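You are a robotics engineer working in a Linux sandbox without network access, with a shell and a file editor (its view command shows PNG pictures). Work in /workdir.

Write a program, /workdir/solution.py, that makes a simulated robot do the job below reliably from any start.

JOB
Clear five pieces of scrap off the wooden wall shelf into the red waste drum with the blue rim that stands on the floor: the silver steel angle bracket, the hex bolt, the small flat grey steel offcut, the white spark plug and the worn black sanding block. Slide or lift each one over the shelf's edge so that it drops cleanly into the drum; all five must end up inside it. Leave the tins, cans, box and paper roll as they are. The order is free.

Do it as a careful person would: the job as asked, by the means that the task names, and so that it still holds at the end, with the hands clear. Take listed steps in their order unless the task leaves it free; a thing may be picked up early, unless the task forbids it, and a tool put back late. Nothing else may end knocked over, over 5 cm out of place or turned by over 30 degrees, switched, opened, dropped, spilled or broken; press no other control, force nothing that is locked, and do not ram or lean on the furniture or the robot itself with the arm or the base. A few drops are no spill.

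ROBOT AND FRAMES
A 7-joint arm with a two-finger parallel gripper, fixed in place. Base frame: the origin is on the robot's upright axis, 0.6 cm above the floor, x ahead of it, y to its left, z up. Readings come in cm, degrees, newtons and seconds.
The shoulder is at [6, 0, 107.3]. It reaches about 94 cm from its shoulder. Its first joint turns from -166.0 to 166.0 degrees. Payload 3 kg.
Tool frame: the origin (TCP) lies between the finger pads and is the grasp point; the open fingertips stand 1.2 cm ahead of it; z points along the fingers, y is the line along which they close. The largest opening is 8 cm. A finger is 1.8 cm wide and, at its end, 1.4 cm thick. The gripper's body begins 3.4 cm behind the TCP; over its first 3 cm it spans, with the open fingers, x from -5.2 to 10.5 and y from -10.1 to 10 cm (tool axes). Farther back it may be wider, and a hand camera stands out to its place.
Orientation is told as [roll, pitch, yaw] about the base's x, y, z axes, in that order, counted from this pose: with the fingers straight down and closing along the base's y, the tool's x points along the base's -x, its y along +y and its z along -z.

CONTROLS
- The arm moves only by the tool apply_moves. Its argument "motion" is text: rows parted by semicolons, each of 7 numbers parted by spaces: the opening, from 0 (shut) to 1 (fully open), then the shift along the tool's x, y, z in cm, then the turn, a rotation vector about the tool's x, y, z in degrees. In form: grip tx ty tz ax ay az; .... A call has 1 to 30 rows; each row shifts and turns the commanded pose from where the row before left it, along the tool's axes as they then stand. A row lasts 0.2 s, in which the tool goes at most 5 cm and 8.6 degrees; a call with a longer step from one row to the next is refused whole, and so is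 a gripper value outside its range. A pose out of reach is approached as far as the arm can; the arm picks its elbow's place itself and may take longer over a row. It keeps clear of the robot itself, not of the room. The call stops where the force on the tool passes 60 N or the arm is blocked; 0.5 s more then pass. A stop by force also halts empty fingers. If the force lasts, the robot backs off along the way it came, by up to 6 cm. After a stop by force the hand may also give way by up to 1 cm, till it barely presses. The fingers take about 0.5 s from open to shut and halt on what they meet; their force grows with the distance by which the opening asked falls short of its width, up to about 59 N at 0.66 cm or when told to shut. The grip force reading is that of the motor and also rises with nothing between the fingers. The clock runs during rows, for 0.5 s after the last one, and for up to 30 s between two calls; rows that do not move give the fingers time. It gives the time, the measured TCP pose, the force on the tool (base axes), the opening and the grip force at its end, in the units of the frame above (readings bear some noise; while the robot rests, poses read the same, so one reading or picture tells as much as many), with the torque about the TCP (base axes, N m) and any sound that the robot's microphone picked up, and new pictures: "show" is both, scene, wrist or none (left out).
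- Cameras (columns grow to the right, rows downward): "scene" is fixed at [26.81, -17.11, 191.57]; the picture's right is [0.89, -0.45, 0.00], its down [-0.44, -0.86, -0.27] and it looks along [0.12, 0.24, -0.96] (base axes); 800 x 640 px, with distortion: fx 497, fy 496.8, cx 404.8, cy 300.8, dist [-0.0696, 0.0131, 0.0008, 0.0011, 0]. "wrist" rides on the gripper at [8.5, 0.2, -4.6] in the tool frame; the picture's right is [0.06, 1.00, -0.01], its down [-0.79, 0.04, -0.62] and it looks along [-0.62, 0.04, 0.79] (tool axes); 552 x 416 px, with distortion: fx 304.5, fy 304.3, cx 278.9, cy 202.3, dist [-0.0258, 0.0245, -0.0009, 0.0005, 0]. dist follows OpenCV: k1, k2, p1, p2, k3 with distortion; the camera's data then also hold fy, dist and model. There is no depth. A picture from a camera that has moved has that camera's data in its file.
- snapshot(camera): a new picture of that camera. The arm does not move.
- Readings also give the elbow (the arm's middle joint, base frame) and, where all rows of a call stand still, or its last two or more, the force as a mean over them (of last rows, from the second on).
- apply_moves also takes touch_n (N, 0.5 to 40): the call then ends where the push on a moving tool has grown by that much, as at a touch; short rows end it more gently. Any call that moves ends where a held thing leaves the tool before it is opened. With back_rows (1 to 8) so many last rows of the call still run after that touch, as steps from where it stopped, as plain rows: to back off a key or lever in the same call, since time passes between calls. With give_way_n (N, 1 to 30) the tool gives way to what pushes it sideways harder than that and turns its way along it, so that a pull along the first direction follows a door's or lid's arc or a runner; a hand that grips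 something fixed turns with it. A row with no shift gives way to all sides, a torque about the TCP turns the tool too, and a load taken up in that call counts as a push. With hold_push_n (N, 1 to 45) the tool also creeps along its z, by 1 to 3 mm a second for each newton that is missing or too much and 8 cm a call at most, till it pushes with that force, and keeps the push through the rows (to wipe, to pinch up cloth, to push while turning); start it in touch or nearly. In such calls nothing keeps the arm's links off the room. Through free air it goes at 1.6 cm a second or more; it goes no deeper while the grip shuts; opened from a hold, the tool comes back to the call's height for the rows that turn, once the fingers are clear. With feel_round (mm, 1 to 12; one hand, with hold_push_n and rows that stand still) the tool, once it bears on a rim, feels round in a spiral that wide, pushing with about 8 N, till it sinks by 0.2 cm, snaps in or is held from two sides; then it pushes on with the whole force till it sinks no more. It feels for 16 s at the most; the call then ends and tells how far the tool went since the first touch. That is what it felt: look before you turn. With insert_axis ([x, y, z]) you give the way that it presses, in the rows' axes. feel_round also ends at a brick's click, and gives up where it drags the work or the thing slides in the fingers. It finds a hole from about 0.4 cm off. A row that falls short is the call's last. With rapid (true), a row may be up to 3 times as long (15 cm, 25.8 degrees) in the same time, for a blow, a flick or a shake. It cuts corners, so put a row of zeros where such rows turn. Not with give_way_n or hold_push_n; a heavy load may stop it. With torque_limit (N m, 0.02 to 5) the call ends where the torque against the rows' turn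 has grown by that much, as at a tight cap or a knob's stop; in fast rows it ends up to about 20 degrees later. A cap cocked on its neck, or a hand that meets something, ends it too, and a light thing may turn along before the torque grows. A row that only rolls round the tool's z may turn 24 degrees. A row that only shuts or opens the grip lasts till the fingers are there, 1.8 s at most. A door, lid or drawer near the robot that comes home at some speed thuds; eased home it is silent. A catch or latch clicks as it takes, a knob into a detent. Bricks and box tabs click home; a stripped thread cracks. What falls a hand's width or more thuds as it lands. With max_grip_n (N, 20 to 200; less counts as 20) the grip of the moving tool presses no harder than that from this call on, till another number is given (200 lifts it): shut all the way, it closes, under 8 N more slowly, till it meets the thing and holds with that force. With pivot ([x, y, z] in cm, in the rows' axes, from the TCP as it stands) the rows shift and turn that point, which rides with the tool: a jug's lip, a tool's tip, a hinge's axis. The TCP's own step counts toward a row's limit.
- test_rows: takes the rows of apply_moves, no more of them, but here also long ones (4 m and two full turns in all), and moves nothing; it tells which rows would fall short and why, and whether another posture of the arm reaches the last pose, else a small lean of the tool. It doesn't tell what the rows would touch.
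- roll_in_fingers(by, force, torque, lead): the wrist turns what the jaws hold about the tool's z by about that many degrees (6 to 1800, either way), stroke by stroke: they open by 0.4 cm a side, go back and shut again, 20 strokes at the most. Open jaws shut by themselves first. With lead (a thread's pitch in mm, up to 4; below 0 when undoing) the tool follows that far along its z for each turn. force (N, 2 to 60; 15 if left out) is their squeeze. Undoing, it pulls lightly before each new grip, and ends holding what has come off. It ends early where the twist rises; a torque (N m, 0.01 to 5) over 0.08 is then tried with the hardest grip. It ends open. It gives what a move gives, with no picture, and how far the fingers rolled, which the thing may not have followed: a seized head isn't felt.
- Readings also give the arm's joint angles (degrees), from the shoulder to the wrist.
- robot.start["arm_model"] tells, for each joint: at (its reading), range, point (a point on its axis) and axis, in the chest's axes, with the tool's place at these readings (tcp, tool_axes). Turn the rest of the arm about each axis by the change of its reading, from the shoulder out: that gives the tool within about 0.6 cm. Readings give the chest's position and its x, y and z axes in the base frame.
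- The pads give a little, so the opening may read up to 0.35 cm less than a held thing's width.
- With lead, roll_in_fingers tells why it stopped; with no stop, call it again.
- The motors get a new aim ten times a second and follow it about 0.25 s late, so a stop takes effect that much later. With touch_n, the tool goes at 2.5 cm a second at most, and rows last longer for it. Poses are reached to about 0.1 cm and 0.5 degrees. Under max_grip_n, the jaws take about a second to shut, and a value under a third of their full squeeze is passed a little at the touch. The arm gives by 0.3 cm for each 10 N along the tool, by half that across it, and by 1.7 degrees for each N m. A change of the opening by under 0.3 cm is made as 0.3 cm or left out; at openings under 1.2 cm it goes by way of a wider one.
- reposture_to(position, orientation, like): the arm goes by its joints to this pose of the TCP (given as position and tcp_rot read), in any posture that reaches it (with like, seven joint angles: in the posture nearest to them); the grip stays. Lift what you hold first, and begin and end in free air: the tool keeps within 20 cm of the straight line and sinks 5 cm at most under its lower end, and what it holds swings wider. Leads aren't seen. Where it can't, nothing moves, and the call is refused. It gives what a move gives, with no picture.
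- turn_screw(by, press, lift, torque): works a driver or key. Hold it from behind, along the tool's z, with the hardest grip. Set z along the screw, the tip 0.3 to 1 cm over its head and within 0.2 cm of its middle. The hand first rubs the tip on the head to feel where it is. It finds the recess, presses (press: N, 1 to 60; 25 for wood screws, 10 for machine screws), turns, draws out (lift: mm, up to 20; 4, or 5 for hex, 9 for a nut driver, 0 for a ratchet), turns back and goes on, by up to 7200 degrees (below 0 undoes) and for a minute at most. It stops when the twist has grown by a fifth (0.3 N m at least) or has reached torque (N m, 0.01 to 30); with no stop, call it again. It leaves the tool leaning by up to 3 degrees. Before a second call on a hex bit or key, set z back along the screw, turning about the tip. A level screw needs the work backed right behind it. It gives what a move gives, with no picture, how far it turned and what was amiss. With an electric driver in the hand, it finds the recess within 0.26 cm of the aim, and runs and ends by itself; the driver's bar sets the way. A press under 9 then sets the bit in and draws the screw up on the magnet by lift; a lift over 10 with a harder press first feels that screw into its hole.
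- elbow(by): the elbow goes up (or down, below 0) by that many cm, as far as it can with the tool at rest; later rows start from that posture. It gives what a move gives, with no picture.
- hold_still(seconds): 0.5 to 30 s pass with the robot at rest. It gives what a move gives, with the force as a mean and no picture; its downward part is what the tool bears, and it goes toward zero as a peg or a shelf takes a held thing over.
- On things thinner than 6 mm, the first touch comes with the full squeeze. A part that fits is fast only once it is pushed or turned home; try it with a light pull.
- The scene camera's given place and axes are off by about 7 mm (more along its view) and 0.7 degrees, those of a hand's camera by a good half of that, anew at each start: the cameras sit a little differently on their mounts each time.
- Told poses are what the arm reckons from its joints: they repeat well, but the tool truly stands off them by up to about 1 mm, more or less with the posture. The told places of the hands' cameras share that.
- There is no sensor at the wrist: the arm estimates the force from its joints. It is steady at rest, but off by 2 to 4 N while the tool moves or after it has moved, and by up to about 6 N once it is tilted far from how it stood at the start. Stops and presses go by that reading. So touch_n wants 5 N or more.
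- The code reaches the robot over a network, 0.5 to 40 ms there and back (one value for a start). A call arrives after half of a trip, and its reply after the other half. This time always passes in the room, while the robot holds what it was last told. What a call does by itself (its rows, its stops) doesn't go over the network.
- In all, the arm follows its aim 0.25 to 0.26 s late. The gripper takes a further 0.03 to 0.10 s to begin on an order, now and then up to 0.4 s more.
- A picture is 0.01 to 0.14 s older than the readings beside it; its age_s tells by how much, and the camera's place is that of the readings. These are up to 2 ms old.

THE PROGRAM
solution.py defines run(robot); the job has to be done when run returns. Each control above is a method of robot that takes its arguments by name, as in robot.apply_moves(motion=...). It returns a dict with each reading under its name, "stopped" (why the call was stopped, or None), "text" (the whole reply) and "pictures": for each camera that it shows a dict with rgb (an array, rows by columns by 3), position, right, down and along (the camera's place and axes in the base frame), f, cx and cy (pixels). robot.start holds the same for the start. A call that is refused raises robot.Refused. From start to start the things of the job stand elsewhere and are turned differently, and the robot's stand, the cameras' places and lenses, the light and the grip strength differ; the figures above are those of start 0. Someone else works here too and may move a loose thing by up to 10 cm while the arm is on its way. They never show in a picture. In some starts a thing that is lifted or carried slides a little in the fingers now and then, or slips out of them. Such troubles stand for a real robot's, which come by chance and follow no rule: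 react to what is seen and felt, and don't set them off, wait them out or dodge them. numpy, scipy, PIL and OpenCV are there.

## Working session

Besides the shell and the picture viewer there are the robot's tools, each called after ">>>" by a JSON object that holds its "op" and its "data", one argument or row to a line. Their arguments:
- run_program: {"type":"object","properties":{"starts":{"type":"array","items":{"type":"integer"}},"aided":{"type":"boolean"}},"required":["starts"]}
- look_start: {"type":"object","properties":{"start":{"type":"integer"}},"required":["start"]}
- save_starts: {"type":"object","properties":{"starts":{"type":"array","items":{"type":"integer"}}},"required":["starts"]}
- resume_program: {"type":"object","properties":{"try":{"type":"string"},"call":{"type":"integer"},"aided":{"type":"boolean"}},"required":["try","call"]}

Start 0 reads:
t: 0.0
position: [44.02, -19.79, 115.9]
tcp_rot: [0.0, 0.0, 0.0]
contact_force: [0.0, 0.0, 0.0]
wrist_torque: [0.0, 0.0, 0.0]
finger_gap: 8.01
gripper_force: 0.1
joint angles: [-23.5, -23.7, -3.4, 130.1, -1.4, 73.6, -26.2]
elbow: [1.1, 1.61, 139.5]
chest position: [0.0, 0.02, 107.3]
chest axes: [[1.0, -0.0003, 0.0], [0.0003, 1.0, 0.0], [0.0, 0.0, 1.0]]
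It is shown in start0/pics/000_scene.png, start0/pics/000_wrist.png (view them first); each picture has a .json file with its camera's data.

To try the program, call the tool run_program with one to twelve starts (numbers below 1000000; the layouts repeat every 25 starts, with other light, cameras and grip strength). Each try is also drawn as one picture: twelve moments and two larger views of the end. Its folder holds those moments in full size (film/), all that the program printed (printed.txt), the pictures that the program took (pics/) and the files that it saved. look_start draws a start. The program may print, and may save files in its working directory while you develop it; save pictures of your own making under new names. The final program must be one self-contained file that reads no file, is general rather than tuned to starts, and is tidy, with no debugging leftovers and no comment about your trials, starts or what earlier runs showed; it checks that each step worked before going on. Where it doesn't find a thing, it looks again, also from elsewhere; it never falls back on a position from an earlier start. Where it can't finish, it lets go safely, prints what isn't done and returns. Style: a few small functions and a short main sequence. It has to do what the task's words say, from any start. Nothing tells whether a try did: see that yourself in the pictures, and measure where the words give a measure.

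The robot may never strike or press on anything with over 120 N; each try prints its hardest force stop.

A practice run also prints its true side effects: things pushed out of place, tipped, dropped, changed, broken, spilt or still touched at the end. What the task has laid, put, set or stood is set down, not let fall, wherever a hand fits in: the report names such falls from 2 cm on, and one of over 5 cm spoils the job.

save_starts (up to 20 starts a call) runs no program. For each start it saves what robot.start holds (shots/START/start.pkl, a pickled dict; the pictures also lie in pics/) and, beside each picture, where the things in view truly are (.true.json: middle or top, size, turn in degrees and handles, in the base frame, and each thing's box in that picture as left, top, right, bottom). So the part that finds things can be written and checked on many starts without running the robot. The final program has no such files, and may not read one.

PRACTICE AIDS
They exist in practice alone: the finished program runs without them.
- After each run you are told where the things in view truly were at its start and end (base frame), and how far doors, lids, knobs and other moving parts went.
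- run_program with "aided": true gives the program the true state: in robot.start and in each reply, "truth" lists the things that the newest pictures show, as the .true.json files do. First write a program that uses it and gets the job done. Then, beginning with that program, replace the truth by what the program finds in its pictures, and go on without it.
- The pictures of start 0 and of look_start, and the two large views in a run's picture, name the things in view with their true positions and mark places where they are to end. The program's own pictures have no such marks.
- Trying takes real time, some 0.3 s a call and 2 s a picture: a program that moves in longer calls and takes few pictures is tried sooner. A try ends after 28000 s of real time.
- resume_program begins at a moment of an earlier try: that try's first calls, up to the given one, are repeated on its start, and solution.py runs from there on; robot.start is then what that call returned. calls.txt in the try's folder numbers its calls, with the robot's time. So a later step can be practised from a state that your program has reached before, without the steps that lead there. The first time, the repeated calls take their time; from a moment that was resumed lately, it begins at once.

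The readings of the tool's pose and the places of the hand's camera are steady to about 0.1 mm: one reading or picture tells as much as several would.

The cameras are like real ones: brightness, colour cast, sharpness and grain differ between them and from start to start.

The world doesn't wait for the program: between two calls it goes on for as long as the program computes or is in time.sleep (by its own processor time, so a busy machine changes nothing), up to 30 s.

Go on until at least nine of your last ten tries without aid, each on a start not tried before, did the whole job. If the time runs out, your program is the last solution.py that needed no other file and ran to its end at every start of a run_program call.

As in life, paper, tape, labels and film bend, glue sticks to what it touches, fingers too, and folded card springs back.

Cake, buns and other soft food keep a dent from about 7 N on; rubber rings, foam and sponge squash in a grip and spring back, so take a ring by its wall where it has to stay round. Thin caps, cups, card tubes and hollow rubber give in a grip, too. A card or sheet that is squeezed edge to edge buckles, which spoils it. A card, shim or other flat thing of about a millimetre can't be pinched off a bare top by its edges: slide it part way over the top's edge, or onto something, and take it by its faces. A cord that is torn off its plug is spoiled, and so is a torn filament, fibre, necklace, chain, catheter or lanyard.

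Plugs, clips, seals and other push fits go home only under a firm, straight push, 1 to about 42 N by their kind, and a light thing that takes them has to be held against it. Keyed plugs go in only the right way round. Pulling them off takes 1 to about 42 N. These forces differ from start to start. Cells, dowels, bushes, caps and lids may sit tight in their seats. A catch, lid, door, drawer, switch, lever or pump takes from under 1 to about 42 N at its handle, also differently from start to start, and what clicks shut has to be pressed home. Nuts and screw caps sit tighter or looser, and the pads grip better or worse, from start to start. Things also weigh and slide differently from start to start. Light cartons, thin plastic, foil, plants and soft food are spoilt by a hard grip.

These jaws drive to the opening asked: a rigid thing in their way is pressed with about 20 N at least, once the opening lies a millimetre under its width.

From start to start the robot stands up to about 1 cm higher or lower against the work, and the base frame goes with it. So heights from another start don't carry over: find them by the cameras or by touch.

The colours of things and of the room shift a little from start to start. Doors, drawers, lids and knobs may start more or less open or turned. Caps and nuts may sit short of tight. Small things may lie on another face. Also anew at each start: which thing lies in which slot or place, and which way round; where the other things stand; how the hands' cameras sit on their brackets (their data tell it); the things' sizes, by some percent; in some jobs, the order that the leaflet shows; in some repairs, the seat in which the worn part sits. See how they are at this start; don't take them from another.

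View /workdir/start0/pics/000_scene.png

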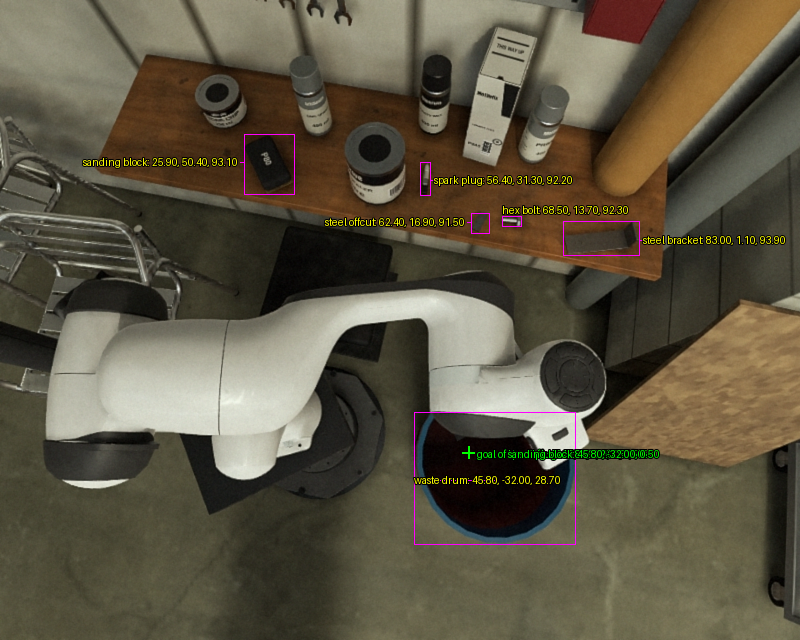

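View /workdir/start0/pics/000_wrist.png

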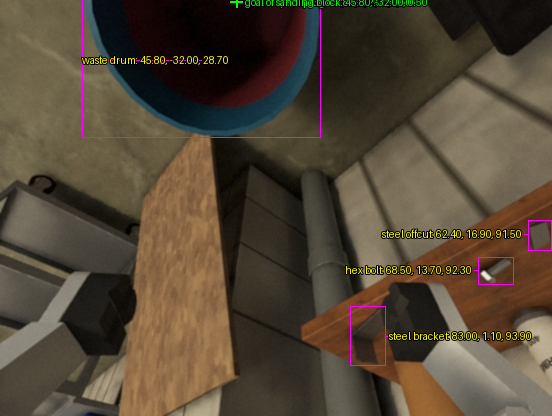

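```bash
cd /workdir; ls -laR . | head -50; cat start0/pics/*.json; nproc; free -g; python3 -c "import cv2, numpy, scipy; print(cv2.__version__, numpy.__version__, scipy.__version__)"; pip list 2>/dev/null
```

```text
.:
total 16
drwxr-xr-x  4 agent agent 4096 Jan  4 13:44 .
drwxr-xr-x 22 root  root  4096 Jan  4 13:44 ..
drwxr-xr-x  2 agent agent 4096 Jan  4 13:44 pics
drwxr-xr-x  3 agent agent 4096 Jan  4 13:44 start0

./pics:
total 8
drwxr-xr-x 2 agent agent 4096 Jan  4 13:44 .
drwxr-xr-x 4 agent agent 4096 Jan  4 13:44 ..

./start0:
total 12
drwxr-xr-x 3 agent agent 4096 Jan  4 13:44 .
drwxr-xr-x 4 agent agent 4096 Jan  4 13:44 ..
drwxr-xr-x 2 agent agent 4096 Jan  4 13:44 pics

./start0/pics:
total 1004
drwxr-xr-x 2 agent agent   4096 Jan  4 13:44 .
drwxr-xr-x 3 agent agent   4096 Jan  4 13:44 ..
-rw-r--r-- 1 agent agent    273 Jan  1  1970 000_scene.json
-rw-r--r-- 1 agent agent 716290 Jan  1  1970 000_scene.png
-rw-r--r-- 1 agent agent    275 Jan  1  1970 000_wrist.json
-rw-r--r-- 1 agent agent 294676 Jan  1  1970 000_wrist.png
{"position": [26.81, -17.11, 191.57], "right": [0.8915, -0.453, 0.0], "down": [-0.436, -0.8581, -0.2711], "along": [0.1228, 0.2417, -0.9626], "f": 497.0, "cx": 404.8, "cy": 300.8, "fy": 496.8, "dist": [-0.0696, 0.0131, 0.0008, 0.0011, 0], "model": "radial", "age_s": 0.065}{"position": [35.59, -19.49, 120.49], "right": [-0.0585, 0.9983, 0.0085], "down": [0.7868, 0.0409, 0.616], "along": [0.6145, 0.0427, -0.7877], "f": 304.5, "cx": 278.9, "cy": 202.3, "fy": 304.3, "dist": [-0.0258, 0.0245, -0.0009, 0.0005, 0], "model": "radial", "age_s": 0.014}2
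               total        used        free      shared  buff/cache   available
Mem:               3           0           3           0           0           3
Swap:              0           0           0
4.12.0 2.3.5 1.16.1
```

>>> {"op": "save_starts", "data": {
  "starts": [0,1,2,3,4,5,6,7,8,9,10,11,12,13,14,15,16,17,18,19]
}}

```text
shots/0: start.pkl, pics/000_scene.true.json, pics/000_wrist.true.json
shots/1: start.pkl, pics/000_scene.true.json, pics/000_wrist.true.json
shots/2: start.pkl, pics/000_scene.true.json, pics/000_wrist.true.json
shots/3: start.pkl, pics/000_scene.true.json, pics/000_wrist.true.json
shots/4: start.pkl, pics/000_scene.true.json, pics/000_wrist.true.json
shots/5: start.pkl, pics/000_scene.true.json, pics/000_wrist.true.json
shots/6: start.pkl, pics/000_scene.true.json, pics/000_wrist.true.json
shots/7: start.pkl, pics/000_scene.true.json, pics/000_wrist.true.json
shots/8: start.pkl, pics/000_scene.true.json, pics/000_wrist.true.json
shots/9: start.pkl, pics/000_scene.true.json, pics/000_wrist.true.json
shots/10: start.pkl, pics/000_scene.true.json, pics/000_wrist.true.json
shots/11: start.pkl, pics/000_scene.true.json, pics/000_wrist.true.json
shots/12: start.pkl, pics/000_scene.true.json, pics/000_wrist.true.json
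shots/13: start.pkl, pics/000_scene.true.json, pics/000_wrist.true.json
shots/14: start.pkl, pics/000_scene.true.json, pics/000_wrist.true.json
shots/15: start.pkl, pics/000_scene.true.json, pics/000_wrist.true.json
shots/16: start.pkl, pics/000_scene.true.json, pics/000_wrist.true.json
shots/17: start.pkl, pics/000_scene.true.json, pics/000_wrist.true.json
shots/18: start.pkl, pics/000_scene.true.json, pics/000_wrist.true.json
shots/19: start.pkl, pics/000_scene.true.json, pics/000_wrist.true.json
```

```bash
cd /workdir; ls -R shots | head -40; cat shots/0/pics/*.true.json; python3 -c "
import pickle
d=pickle.load(open('shots/0/start.pkl','rb'))
for k,v in d.items():
    if k!='pictures': print(k,':',v)
    else:
        for c in v: print(c,{a:(b if a!='rgb' else b.shape) for a,b in v[c].items()})
"
```

```text
shots:
0
1
10
11
12
13
14
15
16
17
18
19
2
3
4
5
6
7
8
9

shots/0:
pics
start.pkl

shots/0/pics:
000_scene.json
000_scene.png
000_scene.true.json
000_wrist.json
000_wrist.png
000_wrist.true.json

shots/1:
pics
start.pkl

shots/1/pics:
000_scene.json
{"time_s": 0.0, "things": [{"name": "steel bracket", "centre": [83.0, 1.1, 93.9], "size": [14.0, 4.4, 5.0], "yaw": -20.0, "tilt": 0, "foot_top_z": [91.4, 96.4], "box": [563, 221, 639, 255]}, {"name": "waste drum", "centre": [45.8, -32.0, 28.7], "size": [39.6, 38.6, 58.7], "yaw": 24.0, "tilt": 0, "foot_top_z": [-0.6, 58.1], "box": [414, 412, 575, 544]}, {"name": "hex bolt", "centre": [68.5, 13.7, 92.3], "size": [2.1, 2.4, 4.1], "yaw": -35.0, "tilt": 98, "foot_top_z": [90.9, 93.6], "box": [502, 216, 521, 226]}, {"name": "steel offcut", "centre": [62.4, 16.9, 91.5], "size": [5.2, 2.1, 0.3], "yaw": 36.0, "tilt": 0, "foot_top_z": [91.4, 91.7], "box": [471, 213, 489, 233]}, {"name": "spark plug", "centre": [56.4, 31.3, 92.2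], "size": [1.9, 1.6, 8.3], "yaw": -38.0, "tilt": 93, "foot_top_z": [90.7, 93.6], "box": [420, 162, 430, 195]}, {"name": "sanding block", "centre": [25.9, 50.4, 93.1], "size": [12.4, 6.8, 3.4], "yaw": -89.0, "tilt": 0, "foot_top_z": [91.4, 94.8], "box": [244, 134, 294, 194]}]}{"time_s": 0.0, "things": [{"name": "steel bracket", "centre": [83.0, 1.1, 93.9], "size": [14.0, 4.4, 5.0], "yaw": -20.0, "tilt": 0, "foot_top_z": [91.4, 96.4], "box": [350, 306, 385, 365]}, {"name": "waste drum", "centre": [45.8, -32.0, 28.7], "size": [39.6, 38.6, 58.7], "yaw": 24.0, "tilt": 0, "foot_top_z": [-0.6, 58.1], "box": [82, -15, 320, 137]}, {"name": "hex bolt", "centre": [68.5, 13.7, 92.3], "size": [2.1, 2.4, 4.1], "yaw": -35.0, "tilt": 98, "foot_top_z": [90.9, 93.6], "box": [478, 257, 513, 284]}, {"name": "steel offcut", "centre": [62.4, 16.9, 91.5], "size": [5.2, 2.1, 0.3], "yaw": 36.0, "tilt": 0, "foot_top_z": [91.4, 91.7], "box": [528, 220, 551, 250]}, {"name": "spark plug", "centre": [56.4, 31.3, 92.2], "size": [1.9, 1.6, 8.3], "yaw": -38.0, "tilt": 93, "foot_top_z": [90.7, 93.6]}, {"name": "sanding block", "centre": [25.9, 50.4, 93.1], "size": [12.4, 6.8, 3.4], "yaw": -89.0, "tilt": 0, "foot_top_z": [91.4, 94.8]}]}stopped : None
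text : t: 0.0
position: [44.02, -19.79, 115.9]
tcp_rot: [0.0, 0.0, 0.0]
contact_force: [0.0, 0.0, 0.0]
wrist_torque: [0.0, 0.0, 0.0]
finger_gap: 8.01
gripper_force: 0.1
joint angles: [-23.5, -23.7, -3.4, 130.1, -1.4, 73.6, -26.2]
elbow: [1.1, 1.61, 139.5]
chest position: [0.0, 0.02, 107.3]
chest axes: [[1.0, -0.0003, 0.0], [0.0003, 1.0, 0.0], [0.0, 0.0, 1.0]]
t : 0.0
position : [44.02, -19.79, 115.9]
tcp_rot : [0.0, 0.0, 0.0]
contact_force : [0.0, 0.0, 0.0]
wrist_torque : [0.0, 0.0, 0.0]
finger_gap : 8.01
gripper_force : 0.1
joint angles : [-23.5, -23.7, -3.4, 130.1, -1.4, 73.6, -26.2]
elbow : [1.1, 1.61, 139.5]
chest position : [0.0, 0.02, 107.3]
chest axes : [[1.0, -0.0003, 0.0], [0.0003, 1.0, 0.0], [0.0, 0.0, 1.0]]
scene {'position': array([ 26.81, -17.11, 191.57]), 'right': array([ 0.8915, -0.453 ,  0.    ]), 'down': array([-0.436 , -0.8581, -0.2711]), 'along': array([ 0.1228,  0.2417, -0.9626]), 'f': 497.0, 'cx': 404.8, 'cy': 300.8, 'fy': 496.8, 'dist': array([-0.0696,  0.0131,  0.0008,  0.0011,  0.    ]), 'model': 'radial', 'age_s': 0.065, 'rgb': (640, 800, 3)}
wrist {'position': array([ 35.59, -19.49, 120.49]), 'right': array([-0.0585,  0.9983,  0.0085]), 'down': array([0.7868, 0.0409, 0.616 ]), 'along': array([ 0.6145,  0.0427, -0.7877]), 'f': 304.5, 'cx': 278.9, 'cy': 202.3, 'fy': 304.3, 'dist': array([-0.0258,  0.0245, -0.0009,  0.0005,  0.    ]), 'model': 'radial', 'age_s': 0.014, 'rgb': (416, 552, 3)}
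arm_model : {'at': [-23.51, -23.65, -3.4, 130.07, -1.39, 73.56, -26.23], 'range': [[-164.0, 164.0], [-99.0, 99.0], [-164.0, 164.0], [6.0, 174.0], [-164.0, 164.0], [-33.0, 179.0], [-209.0, 119.0]], 'point': [[6.0, 0.0, 0.0], [6.0, 0.0, 0.0], [-5.63, 5.06, 28.94], [1.1, 1.6, 32.25], [36.14, -15.89, 29.29], [36.14, -15.89, 29.29], [44.04, -19.77, 18.59]], 'axis': [[0.0, 0.0, 1.0], [0.3989, 0.917, 0.0], [-0.3679, 0.16, 0.916], [0.448, 0.8937, 0.0238], [0.8604, -0.4237, -0.2831], [0.4419, 0.897, 0.0005], [0.0002, 0.0005, -1.0]], 'slides': [False, False, False, False, False, False, False], 'tcp': [44.04, -19.76, 8.59], 'tool_axes': [[-1.0, -0.0001, -0.0002], [-0.0001, 1.0, 0.0005], [0.0002, 0.0005, -1.0]]}
```

```bash
cd /workdir; python3 -c "
import pickle,json,cv2,numpy as np
ims=[]
for s in range(20):
    d=pickle.load(open(f'shots/{s}/start.pkl','rb'))
    p=d['pictures']['scene']
    print(s,d['position'],d['tcp_rot'],d['joint angles'],p['position'],p['along'],p['right'],d['chest position'])
    for t in json.load(open(f'shots/{s}/pics/000_scene.true.json'))['things']:
        print('    ',t['name'],t['centre'],t['size'],t['yaw'],t['tilt'],t['foot_top_z'])
    ims.append(p['rgb'][:,:,::-1])
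for k in range(5):
    a=ims[4*k:4*k+4]
    cv2.imwrite(f'pics/m{k}.png',np.vstack([np.hstack(a[:2]),np.hstack(a[2:])]))
"
```

```text
0 [44.02, -19.79, 115.9] [0.0, 0.0, 0.0] [-23.5, -23.7, -3.4, 130.1, -1.4, 73.6, -26.2] [ 26.81 -17.11 191.57] [ 0.1228  0.2417 -0.9626] [ 0.8915 -0.453   0.    ] [0.0, 0.02, 107.3]
     steel bracket [83.0, 1.1, 93.9] [14.0, 4.4, 5.0] -20.0 0 [91.4, 96.4]
     waste drum [45.8, -32.0, 28.7] [39.6, 38.6, 58.7] 24.0 0 [-0.6, 58.1]
     hex bolt [68.5, 13.7, 92.3] [2.1, 2.4, 4.1] -35.0 98 [90.9, 93.6]
     steel offcut [62.4, 16.9, 91.5] [5.2, 2.1, 0.3] 36.0 0 [91.4, 91.7]
     spark plug [56.4, 31.3, 92.2] [1.9, 1.6, 8.3] -38.0 93 [90.7, 93.6]
     sanding block [25.9, 50.4, 93.1] [12.4, 6.8, 3.4] -89.0 0 [91.4, 94.8]
1 [18.55, 40.99, 125.06] [0.0, -0.1, 0.1] [69.9, -23.0, 2.5, 116.1, 0.9, 86.8, 72.0] [ 56.13   2.43 183.95] [-0.0484  0.3451 -0.9373] [0.9903 0.1389 0.    ] [-0.0, -0.02, 107.32]
     steel bracket [78.9, 32.3, 94.6] [14.0, 4.4, 5.0] 8.0 0 [92.1, 97.1]
     waste drum [46.4, 1.3, 30.6] [36.2, 35.3, 61.0] -80.0 0 [0.1, 61.1]
     hex bolt [64.0, 31.3, 92.9] [2.0, 2.4, 3.9] -41.0 98 [91.6, 94.2]
     steel offcut [67.9, 21.4, 92.2] [5.1, 2.0, 0.3] 114.0 0 [92.1, 92.4]
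     spark plug [46.1, 42.0, 92.9] [1.9, 1.6, 8.3] -42.0 93 [91.4, 94.3]
     sanding block [28.8, 62.8, 93.8] [12.4, 6.8, 3.4] 20.0 0 [92.1, 95.5]
     seam sealer tin [47.0, 54.0, 99.1] [12.0, 12.0, 14.0] -53.0 0 [92.1, 106.1]
2 [31.78, 26.72, 120.06] [-0.1, 0.0, -0.1] [41.4, -34.1, 3.6, 132.3, 2.0, 81.8, 44.1] [ 43.13   9.95 196.85] [-0.1912  0.1146 -0.9748] [0.5142 0.8576 0.    ] [-0.0, -0.01, 107.31]
     steel bracket [63.2, 18.7, 93.8] [14.0, 4.4, 5.0] -9.0 0 [91.3, 96.3]
     waste drum [38.5, -22.7, 30.5] [37.4, 36.5, 62.5] -71.0 0 [-0.7, 61.8]
     hex bolt [56.5, 28.8, 92.1] [2.1, 2.4, 4.0] -57.0 98 [90.8, 93.5]
     steel offcut [69.9, 28.2, 91.4] [5.2, 2.1, 0.3] -12.0 0 [91.3, 91.6]
     spark plug [38.6, 38.9, 92.1] [1.9, 1.6, 8.3] -42.0 93 [90.6, 93.5]
     sanding block [8.6, 69.1, 93.0] [12.4, 6.8, 3.4] -138.0 0 [91.3, 94.7]
     seam sealer tin [40.0, 54.0, 98.3] [12.0, 12.0, 14.0] -19.0 0 [91.3, 105.3]
     cavity wax can [51.8, 51.9, 101.3] [6.4, 6.4, 20.0] -23.0 0 [91.3, 111.3]
     abrasive discs box [60.4, 47.2, 104.8] [8.0, 12.0, 27.0] -31.0 0 [91.3, 118.3]
     primer can [66.3, 35.8, 101.3] [6.4, 6.4, 20.0] 6.0 0 [91.3, 111.3]
3 [52.69, 18.71, 120.81] [0.0, 0.0, 0.0] [20.8, -10.6, 0.9, 110.4, 0.2, 80.3, 21.7] [ 71.04 -24.95 229.69] [-0.0734  0.1337 -0.9883] [0.8766 0.4813 0.    ] [0.0, -0.01, 107.32]
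     steel bracket [73.5, -40.7, 94.6] [14.0, 4.4, 5.0] -7.0 0 [92.1, 97.1]
     waste drum [26.4, -43.5, 29.0] [35.2, 34.4, 57.8] -60.0 0 [0.1, 57.9]
     hex bolt [61.8, -29.0, 92.9] [2.1, 2.4, 4.0] -79.0 98 [91.6, 94.2]
     steel offcut [73.1, -33.6, 92.2] [5.3, 2.1, 0.3] -41.0 0 [92.1, 92.4]
     spark plug [67.3, -8.4, 92.9] [1.9, 1.6, 8.3] -86.0 93 [91.4, 94.3]
     sanding block [80.6, 31.5, 93.8] [12.4, 6.8, 3.4] -169.0 0 [92.1, 95.5]
     zinc spray can [71.6, 20.7, 102.1] [6.4, 6.4, 20.0] -28.0 0 [92.1, 112.1]
     seam sealer tin [63.8, 4.2, 99.1] [12.0, 12.0, 14.0] -133.0 0 [92.1, 106.1]
     combination spanner [84.0, 18.8, 128.6] [24.7, 3.6, 0.7] -176.0 90 [116.2, 140.9]
     combination spanner [83.8, 24.3, 129.0] [23.7, 3.4, 0.7] -179.0 90 [117.2, 140.9]
     combination spanner [84.3, 13.3, 128.1] [25.8, 3.8, 0.7] 3.0 90 [115.2, 141.0]
     combination spanner [83.5, 29.8, 129.5] [22.7, 3.2, 0.6] 94.0 90 [118.2, 140.9]
     combination spanner [83.3, 35.3, 130.0] [21.7, 3.1, 0.6] -88.0 90 [119.2, 140.9]
     cavity wax can [78.5, -1.5, 102.1] [6.4, 6.4, 20.0] -126.0 0 [92.1, 112.1]
     combination spanner [83.0, 40.8, 130.5] [20.7, 2.9, 0.6] 168.0 90 [120.2, 140.8]
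     stone chip tin [65.0, 49.5, 95.6] [10.0, 10.0, 7.0] -59.0 0 [92.1, 99.1]
4 [37.7, -5.21, 120.85] [0.0, 0.0, 0.0] [-1.6, -43.3, -5.3, 137.0, -3.7, 86.1, -5.3] [ 65.5   30.16 183.34] [-0.3483  0.0505 -0.936 ] [0.1435 0.9897 0.    ] [-0.0, -0.02, 107.31]
     steel bracket [76.2, 22.2, 94.2] [14.0, 4.4, 5.0] -125.0 0 [91.7, 96.7]
     waste drum [47.2, -2.3, 30.0] [37.3, 36.4, 60.6] 27.0 0 [-0.3, 60.3]
     hex bolt [57.7, 22.0, 92.5] [2.0, 2.3, 3.8] -61.0 98 [91.2, 93.7]
     steel offcut [58.1, 29.4, 91.8] [5.0, 2.0, 0.3] -6.0 0 [91.7, 92.0]
     spark plug [45.9, 39.4, 92.5] [1.9, 1.6, 8.3] -45.0 93 [91.0, 93.9]
     sanding block [12.8, 64.3, 93.4] [12.4, 6.8, 3.4] -115.0 0 [91.7, 95.1]
5 [20.74, 38.52, 120.73] [0.0, 0.0, 0.0] [83.8, -27.2, -11.8, 125.4, -5.4, 81.4, 74.2] [ 54.21 -18.43 179.48] [-0.0674  0.4964 -0.8655] [0.9909 0.1346 0.    ] [-0.01, -0.01, 107.31]
     steel bracket [68.6, 18.3, 94.5] [14.0, 4.4, 5.0] 90.0 0 [92.0, 97.0]
     waste drum [59.6, 0.9, 27.9] [35.4, 34.5, 55.8] 61.0 0 [0.0, 55.8]
     hex bolt [57.3, 20.8, 92.9] [2.2, 2.5, 4.2] -24.0 98 [91.5, 94.3]
     steel offcut [52.6, 18.4, 92.2] [4.7, 1.9, 0.3] 72.0 0 [92.0, 92.3]
     spark plug [40.7, 31.9, 92.8] [1.9, 1.6, 8.3] -41.0 93 [91.3, 94.3]
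     sanding block [16.2, 59.7, 93.7] [12.4, 6.8, 3.4] -117.0 0 [92.0, 95.4]
     seam sealer tin [41.6, 46.2, 99.0] [12.0, 12.0, 14.0] -73.0 0 [92.0, 106.0]
     zinc spray can [31.2, 65.9, 102.0] [6.4, 6.4, 20.0] -67.0 0 [92.0, 112.0]
     combination spanner [42.1, 65.7, 128.0] [25.8, 3.8, 0.7] 50.0 90 [115.1, 140.9]
     combination spanner [38.0, 69.3, 128.5] [24.7, 3.6, 0.7] -129.0 90 [116.1, 140.9]
     combination spanner [33.8, 72.9, 129.0] [23.7, 3.4, 0.7] -132.0 90 [117.1, 140.8]
     cavity wax can [51.9, 53.3, 102.0] [6.4, 6.4, 20.0] -15.0 0 [92.0, 112.0]
     combination spanner [29.7, 76.5, 129.5] [22.7, 3.2, 0.6] 140.0 90 [118.1, 140.8]
     abrasive discs box [60.5, 39.2, 105.5] [8.0, 12.0, 27.0] -28.0 0 [92.0, 119.0]
     combination spanner [25.5, 80.1, 129.9] [21.7, 3.1, 0.6] -41.0 90 [119.1, 140.8]
6 [35.06, 42.41, 115.11] [0.0, 0.0, 0.0] [55.2, -8.4, 0.4, 116.3, 0.1, 72.1, 55.6] [ 44.72  29.72 190.93] [-0.0833  0.0638 -0.9945] [0.6076 0.7943 0.    ] [0.01, -0.01, 107.29]
     steel bracket [70.3, 20.7, 94.5] [14.0, 4.4, 5.0] 41.0 0 [92.0, 97.0]
     waste drum [47.2, -1.0, 27.4] [36.6, 35.7, 54.8] -180.0 0 [0.0, 54.7]
     hex bolt [55.7, 21.0, 92.8] [1.9, 2.3, 3.8] -49.0 98 [91.5, 94.0]
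     steel offcut [54.8, 14.8, 92.1] [4.8, 1.9, 0.3] -32.0 0 [92.0, 92.3]
     spark plug [40.1, 32.6, 92.8] [1.9, 1.6, 8.3] -45.0 93 [91.3, 94.2]
     sanding block [24.2, 71.0, 93.7] [12.4, 6.8, 3.4] 55.0 0 [92.0, 95.4]
     seam sealer tin [42.2, 49.7, 99.0] [12.0, 12.0, 14.0] -5.0 0 [92.0, 106.0]
     zinc spray can [30.2, 61.4, 102.0] [6.4, 6.4, 20.0] -14.0 0 [92.0, 112.0]
     abrasive discs box [59.5, 38.0, 105.5] [8.0, 12.0, 27.0] -59.0 0 [92.0, 119.0]
     cavity wax can [57.1, 50.8, 102.0] [6.4, 6.4, 20.0] -26.0 0 [92.0, 112.0]
     combination spanner [43.5, 66.2, 128.0] [25.8, 3.8, 0.7] 46.0 90 [115.1, 140.8]
     combination spanner [39.6, 70.0, 128.4] [24.7, 3.6, 0.7] -133.0 90 [116.1, 140.8]
     combination spanner [35.6, 73.8, 128.9] [23.7, 3.4, 0.7] -136.0 90 [117.1, 140.8]
     combination spanner [31.7, 77.7, 129.4] [22.7, 3.2, 0.6] 137.0 90 [118.1, 140.8]
     primer can [71.8, 34.1, 102.0] [6.4, 6.4, 20.0] -35.0 0 [92.0, 112.0]
     combination spanner [27.8, 81.5, 129.9] [21.7, 3.1, 0.6] -44.0 90 [119.1, 140.7]
7 [41.03, -11.4, 121.13] [-0.1, 0.0, 0.0] [-13.0, -34.5, -3.7, 131.0, -2.2, 83.4, -15.8] [ 44.4  -45.11 190.06] [ 0.0776  0.3894 -0.9178] [ 0.9807 -0.1954  0.    ] [-0.0, -0.02, 107.28]
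     steel bracket [66.5, -48.8, 94.4] [14.0, 4.4, 5.0] 50.0 0 [91.9, 96.9]
     waste drum [40.2, -49.8, 27.7] [35.2, 34.4, 55.7] 13.0 0 [-0.1, 55.6]
     hex bolt [59.6, -22.4, 92.7] [2.1, 2.4, 4.0] -87.0 98 [91.4, 94.1]
     steel offcut [70.5, -32.6, 92.0] [4.7, 1.9, 0.3] -48.0 0 [91.9, 92.2]
     spark plug [63.9, -1.1, 92.7] [1.9, 1.6, 8.3] -82.0 93 [91.2, 94.1]
     sanding block [48.6, 44.5, 93.6] [12.4, 6.8, 3.4] -75.0 0 [91.9, 95.3]
     seam sealer tin [58.6, 11.9, 98.9] [12.0, 12.0, 14.0] -83.0 0 [91.9, 105.9]
     abrasive discs box [77.3, -12.1, 105.4] [8.0, 12.0, 27.0] -87.0 0 [91.9, 118.9]
     primer can [75.3, -22.0, 101.9] [6.4, 6.4, 20.0] -26.0 0 [91.9, 111.9]
     cavity wax can [79.7, -0.1, 101.9] [6.4, 6.4, 20.0] -96.0 0 [91.9, 111.9]
8 [34.61, 20.79, 117.06] [0.0, 0.0, 0.0] [30.7, -37.6, 4.1, 139.1, 2.5, 78.5, 33.5] [ 81.81   6.63 189.33] [-0.3234  0.1364 -0.9364] [0.3886 0.9214 0.    ] [0.01, 0.0, 107.3]
     steel bracket [85.9, -4.1, 95.4] [14.0, 4.4, 5.0] -55.0 0 [92.9, 97.9]
     waste drum [70.6, -14.5, 29.0] [40.0, 39.0, 56.1] -41.0 0 [0.9, 57.1]
     hex bolt [65.9, 12.3, 93.8] [2.0, 2.3, 3.9] -39.0 98 [92.5, 95.0]
     steel offcut [59.0, 11.6, 93.1] [5.3, 2.1, 0.3] -75.0 0 [92.9, 93.3]
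     spark plug [57.0, 30.3, 93.7] [1.9, 1.6, 8.3] -51.0 93 [92.3, 95.2]
     sanding block [28.4, 56.4, 94.6] [12.4, 6.8, 3.4] -27.0 0 [92.9, 96.3]
     seam sealer tin [45.4, 43.3, 99.9] [12.0, 12.0, 14.0] -20.0 0 [92.9, 106.9]
     cavity wax can [62.6, 40.1, 102.9] [6.4, 6.4, 20.0] -41.0 0 [92.9, 112.9]
     abrasive discs box [72.3, 28.7, 106.4] [8.0, 12.0, 27.0] -49.0 0 [92.9, 119.9]
     zinc spray can [52.7, 56.8, 102.9] [6.4, 6.4, 20.0] -14.0 0 [92.9, 112.9]
     primer can [76.9, 19.3, 102.9] [6.4, 6.4, 20.0] -68.0 0 [92.9, 112.9]
9 [37.84, -10.34, 125.08] [0.1, -0.1, 0.0] [-9.0, -39.6, -6.0, 128.5, -3.7, 90.9, -13.7] [ 69.86  21.92 191.46] [-0.2514  0.1013 -0.9626] [0.3737 0.9275 0.    ] [0.0, -0.0, 107.32]
     steel bracket [74.6, 23.0, 94.3] [14.0, 4.4, 5.0] 10.0 0 [91.8, 96.8]
     waste drum [50.9, -9.9, 27.8] [39.0, 38.1, 56.1] 104.0 0 [-0.2, 55.9]
     hex bolt [62.5, 25.2, 92.6] [2.1, 2.4, 4.0] -31.0 98 [91.3, 94.0]
     steel offcut [59.1, 35.8, 91.9] [4.9, 1.9, 0.3] -161.0 0 [91.8, 92.1]
     spark plug [46.0, 36.7, 92.6] [1.9, 1.6, 8.3] -47.0 93 [91.1, 94.0]
     sanding block [31.4, 71.8, 93.5] [12.4, 6.8, 3.4] 55.0 0 [91.8, 95.2]
10 [40.17, 8.49, 114.98] [0.0, 0.0, 0.0] [10.7, -37.8, 2.6, 142.3, 1.7, 75.5, 12.3] [ 43.39  40.93 190.16] [-0.0061 -0.0273 -0.9996] [ 0.7377 -0.675   0.0139] [0.0, -0.0, 107.28]
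     steel bracket [84.7, 28.5, 94.4] [14.0, 4.4, 5.0] -136.0 0 [91.9, 96.9]
     waste drum [69.0, 4.9, 28.4] [34.5, 33.6, 57.0] -1.0 0 [-0.1, 56.9]
     hex bolt [64.3, 24.8, 92.8] [2.1, 2.5, 4.1] -24.0 98 [91.4, 94.1]
     steel offcut [68.1, 17.2, 92.1] [5.0, 2.0, 0.3] -76.0 0 [91.9, 92.2]
     spark plug [52.3, 43.7, 92.7] [1.9, 1.6, 8.3] -42.0 93 [91.3, 94.1]
     sanding block [23.2, 64.7, 93.6] [12.4, 6.8, 3.4] -150.0 0 [91.9, 95.3]
     abrasive discs box [64.7, 44.3, 105.4] [8.0, 12.0, 27.0] 3.0 0 [91.9, 118.9]
11 [31.88, 37.3, 118.37] [0.0, 0.0, 0.0] [53.2, -19.3, 1.8, 122.6, 0.6, 76.7, 54.7] [  4.91  -2.88 193.37] [ 0.2152  0.217  -0.9521] [ 0.7101 -0.7041  0.    ] [0.01, 0.02, 107.3]
     steel bracket [76.6, 0.6, 93.9] [14.0, 4.4, 5.0] -30.0 0 [91.4, 96.4]
     waste drum [39.2, -29.2, 26.3] [38.7, 37.7, 53.9] 151.0 0 [-0.6, 53.2]
     hex bolt [57.2, 22.1, 92.3] [2.1, 2.4, 4.0] -62.0 98 [90.9, 93.6]
     steel offcut [59.0, 15.1, 91.5] [4.9, 1.9, 0.3] -83.0 0 [91.4, 91.7]
     spark plug [40.5, 32.9, 92.2] [1.9, 1.6, 8.3] -43.0 93 [90.7, 93.6]
     sanding block [20.3, 62.0, 93.1] [12.4, 6.8, 3.4] 30.0 0 [91.4, 94.8]
     seam sealer tin [41.0, 46.4, 98.4] [12.0, 12.0, 14.0] -2.0 0 [91.4, 105.4]
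     abrasive discs box [57.3, 37.8, 104.9] [8.0, 12.0, 27.0] -43.0 0 [91.4, 118.4]
     combination spanner [43.1, 66.5, 127.4] [25.8, 3.8, 0.7] 47.0 90 [114.5, 140.3]
     cavity wax can [55.0, 53.0, 101.4] [6.4, 6.4, 20.0] -28.0 0 [91.4, 111.4]
     zinc spray can [37.5, 65.6, 101.4] [6.4, 6.4, 20.0] 7.0 0 [91.4, 111.4]
     combination spanner [39.1, 70.3, 127.9] [24.7, 3.6, 0.7] -131.0 90 [115.5, 140.2]
     combination spanner [35.1, 74.1, 128.4] [23.7, 3.4, 0.7] -135.0 90 [116.5, 140.2]
     primer can [68.9, 31.0, 101.4] [6.4, 6.4, 20.0] -59.0 0 [91.4, 111.4]
     combination spanner [31.1, 77.8, 128.8] [22.7, 3.2, 0.6] 138.0 90 [117.5, 140.2]
12 [54.86, 5.06, 123.35] [0.0, 0.0, 0.0] [4.6, -12.5, 1.2, 108.6, 0.2, 83.9, 5.7] [ 22.89  48.01 182.01] [ 0.1308 -0.335  -0.9331] [-0.9315 -0.3638  0.    ] [-0.01, 0.01, 107.28]
     steel bracket [77.7, 0.8, 93.9] [14.0, 4.4, 5.0] -169.0 0 [91.4, 96.4]
     waste drum [40.5, -18.0, 30.8] [34.6, 33.7, 62.7] -33.0 0 [-0.5, 62.2]
     hex bolt [58.0, 17.9, 92.3] [2.1, 2.4, 4.1] -38.0 98 [91.0, 93.7]
     steel offcut [34.9, 34.5, 91.6] [4.8, 1.9, 0.3] 168.0 0 [91.4, 91.7]
     spark plug [41.6, 29.3, 92.2] [1.9, 1.6, 8.3] -45.0 93 [90.8, 93.7]
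     sanding block [21.9, 53.0, 93.1] [12.4, 6.8, 3.4] -58.0 0 [91.4, 94.8]
     abrasive discs box [60.7, 32.2, 104.9] [8.0, 12.0, 27.0] -78.0 0 [91.4, 118.4]
     masking paper roll [90.2, 12.4, 127.4] [12.0, 12.0, 72.0] -28.0 0 [91.4, 163.4]
     primer can [73.4, 31.1, 101.4] [6.4, 6.4, 20.0] -22.0 0 [91.4, 111.4]
     cavity wax can [53.5, 43.4, 101.4] [6.4, 6.4, 20.0] 3.0 0 [91.4, 111.4]
13 [39.62, 29.2, 119.63] [0.0, 0.1, 0.0] [39.1, -20.8, 1.6, 122.1, 0.6, 78.7, 40.5] [ 84.52  19.34 185.65] [-0.3365  0.12   -0.934 ] [0.336  0.9419 0.    ] [-0.01, 0.0, 107.3]
     steel bracket [90.9, 0.7, 95.2] [14.0, 4.4, 5.0] 84.0 0 [92.7, 97.7]
     waste drum [40.9, -18.8, 31.1] [35.0, 34.2, 60.7] -68.0 0 [0.7, 61.4]
     hex bolt [71.1, 15.8, 93.6] [2.2, 2.6, 4.3] -38.0 98 [92.2, 95.1]
     steel offcut [89.5, 19.4, 92.9] [4.8, 1.9, 0.3] -110.0 0 [92.7, 93.0]
     spark plug [55.3, 30.1, 93.5] [1.9, 1.6, 8.3] -48.0 93 [92.0, 95.0]
     sanding block [34.2, 60.7, 94.4] [12.4, 6.8, 3.4] -147.0 0 [92.7, 96.1]
     seam sealer tin [57.3, 44.5, 99.7] [12.0, 12.0, 14.0] -63.0 0 [92.7, 106.7]
     abrasive discs box [71.1, 33.4, 106.2] [8.0, 12.0, 27.0] -107.0 0 [92.7, 119.7]
     zinc spray can [51.9, 60.6, 102.7] [6.4, 6.4, 20.0] -71.0 0 [92.7, 112.7]
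     combination spanner [61.0, 63.4, 128.7] [25.8, 3.8, 0.7] 42.0 90 [115.8, 141.6]
     cavity wax can [74.9, 46.0, 102.7] [6.4, 6.4, 20.0] -13.0 0 [92.7, 112.7]
     combination spanner [57.3, 67.5, 129.2] [24.7, 3.6, 0.7] -137.0 90 [116.8, 141.6]
14 [51.7, 12.79, 118.25] [0.0, 0.0, -0.1] [14.5, -15.7, 1.0, 119.2, 0.3, 76.4, 15.5] [ 52.79  17.09 191.96] [-0.0499  0.1621 -0.9855] [0.9557 0.2944 0.    ] [-0.0, -0.01, 107.3]
     steel bracket [82.5, 0.6, 94.3] [14.0, 4.4, 5.0] 78.0 0 [91.8, 96.8]
     waste drum [50.8, -19.7, 28.6] [38.3, 37.3, 57.5] -54.0 0 [-0.2, 57.4]
     hex bolt [65.0, 23.6, 92.7] [2.0, 2.3, 3.9] -62.0 98 [91.4, 93.9]
     steel offcut [79.8, 24.7, 92.0] [4.8, 1.9, 0.3] -58.0 0 [91.8, 92.1]
     spark plug [48.6, 35.2, 92.6] [1.9, 1.6, 8.3] -49.0 93 [91.2, 94.1]
     sanding block [31.1, 66.0, 93.5] [12.4, 6.8, 3.4] 74.0 0 [91.8, 95.2]
     primer can [75.6, 30.7, 101.8] [6.4, 6.4, 20.0] -61.0 0 [91.8, 111.8]
     abrasive discs box [71.1, 41.8, 105.3] [8.0, 12.0, 27.0] -38.0 0 [91.8, 118.8]
     cavity wax can [60.3, 45.8, 101.8] [6.4, 6.4, 20.0] -18.0 0 [91.8, 111.8]
     seam sealer tin [48.5, 47.1, 98.8] [12.0, 12.0, 14.0] -8.0 0 [91.8, 105.8]
     masking paper roll [93.2, 12.8, 127.8] [12.0, 12.0, 72.0] -6.0 0 [91.8, 163.8]
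15 [51.49, -16.9, 123.79] [0.1, -0.3, -0.2] [-18.5, -13.5, -1.7, 109.1, -0.2, 84.2, -20.0] [ 62.77  21.05 189.82] [-0.0935 -0.0421 -0.9947] [-0.4102  0.912   0.    ] [-0.0, -0.0, 107.28]
     steel bracket [94.0, 6.0, 94.9] [14.0, 4.4, 5.0] -174.0 0 [92.4, 97.4]
     waste drum [42.4, -24.0, 27.3] [37.3, 36.3, 53.7] -145.0 0 [0.4, 54.2]
     hex bolt [77.4, 3.0, 93.3] [2.0, 2.4, 3.9] -35.0 98 [92.0, 94.6]
     steel offcut [73.6, 12.8, 92.6] [5.2, 2.1, 0.3] 104.0 0 [92.4, 92.7]
     spark plug [58.7, 14.9, 93.2] [1.9, 1.6, 8.3] -43.0 93 [91.8, 94.7]
     sanding block [37.6, 43.6, 94.1] [12.4, 6.8, 3.4] -140.0 0 [92.4, 95.8]
16 [40.24, 3.75, 124.97] [0.0, 0.0, 0.0] [1.8, -37.7, 3.0, 127.5, 1.8, 90.1, 4.2] [  9.6   71.03 213.81] [ 0.2386 -0.3357 -0.9113] [-0.8151 -0.5794  0.    ] [0.01, 0.01, 107.3]
     steel bracket [82.2, 10.8, 95.3] [14.0, 4.4, 5.0] 96.0 0 [92.8, 97.8]
     waste drum [44.5, 10.4, 32.0] [37.7, 36.7, 62.3] 45.0 0 [0.8, 63.2]
     hex bolt [66.6, 23.9, 93.7] [2.0, 2.4, 3.9] -55.0 98 [92.4, 95.0]
     steel offcut [62.9, 20.7, 93.0] [5.3, 2.1, 0.3] 100.0 0 [92.8, 93.1]
     spark plug [56.2, 41.5, 93.6] [1.9, 1.6, 8.3] -46.0 93 [92.2, 95.1]
     sanding block [30.1, 70.7, 94.5] [12.4, 6.8, 3.4] 150.0 0 [92.8, 96.2]
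17 [39.98, 9.39, 120.11] [0.0, 0.0, 0.1] [12.6, -37.5, 2.1, 134.6, 1.3, 82.9, 14.0] [ 52.84 -13.68 190.81] [ 0.077  -0.0159 -0.9969] [-0.2022 -0.9793  0.    ] [0.0, 0.0, 107.31]
     steel bracket [56.7, -61.9, 94.9] [14.0, 4.4, 5.0] 108.0 0 [92.4, 97.4]
     waste drum [32.5, -45.1, 28.2] [36.1, 35.2, 55.6] 107.0 0 [0.4, 56.0]
     hex bolt [56.6, -38.4, 93.3] [2.2, 2.5, 4.1] -80.0 98 [92.0, 94.7]
     steel offcut [49.7, -50.2, 92.6] [5.3, 2.1, 0.3] -103.0 0 [92.4, 92.8]
     spark plug [63.5, -18.2, 93.2] [1.9, 1.6, 8.3] -96.0 93 [91.8, 94.7]
     sanding block [76.9, 17.4, 94.1] [12.4, 6.8, 3.4] 98.0 0 [92.4, 95.8]
     seam sealer tin [64.4, -8.9, 99.4] [12.0, 12.0, 14.0] -91.0 0 [92.4, 106.4]
     zinc spray can [71.7, 3.0, 102.4] [6.4, 6.4, 20.0] -62.0 0 [92.4, 112.4]
18 [21.55, 31.76, 122.65] [0.0, 0.0, 0.0] [71.5, -36.9, -5.4, 130.4, -3.2, 86.4, 67.4] [ 23.89  18.6  189.11] [ 0.1662  0.1597 -0.9731] [ 0.6928 -0.7211  0.    ] [-0.01, 0.01, 107.3]
     steel bracket [58.7, 21.8, 93.5] [14.0, 4.4, 5.0] -132.0 0 [91.0, 96.0]
     waste drum [47.2, 0.2, 27.3] [38.9, 37.9, 56.5] -75.0 0 [-1.0, 55.5]
     hex bolt [66.7, 19.3, 91.9] [2.2, 2.6, 4.3] -52.0 98 [90.5, 93.3]
     steel offcut [73.1, 23.3, 91.2] [5.0, 2.0, 0.3] -150.0 0 [91.0, 91.3]
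     spark plug [50.4, 31.5, 91.8] [1.9, 1.6, 8.3] -51.0 93 [90.3, 93.3]
     sanding block [39.5, 70.8, 92.7] [12.4, 6.8, 3.4] 117.0 0 [91.0, 94.4]
     seam sealer tin [47.8, 43.3, 98.0] [12.0, 12.0, 14.0] -90.0 0 [91.0, 105.0]
     zinc spray can [43.9, 58.9, 101.0] [6.4, 6.4, 20.0] -53.0 0 [91.0, 111.0]
19 [43.89, -11.52, 116.78] [-0.1, 0.0, 0.0] [-14.0, -29.7, -2.4, 133.8, -1.3, 75.9, -15.7] [ 35.19 -17.9  190.81] [ 0.1713  0.3318 -0.9277] [ 0.8885 -0.4588  0.    ] [0.02, 0.02, 107.3]
     steel bracket [85.8, -1.5, 94.9] [14.0, 4.4, 5.0] 167.0 0 [92.4, 97.4]
     waste drum [38.0, -22.8, 28.2] [34.9, 34.0, 55.5] -180.0 0 [0.4, 56.0]
     hex bolt [71.9, 10.1, 93.3] [2.0, 2.4, 3.9] -34.0 98 [92.0, 94.6]
     steel offcut [73.3, 19.8, 92.6] [5.1, 2.0, 0.3] 74.0 0 [92.4, 92.8]
     spark plug [56.5, 24.9, 93.2] [1.9, 1.6, 8.3] -51.0 93 [91.8, 94.7]
     sanding block [35.0, 54.8, 94.1] [12.4, 6.8, 3.4] -96.0 0 [92.4, 95.8]
```

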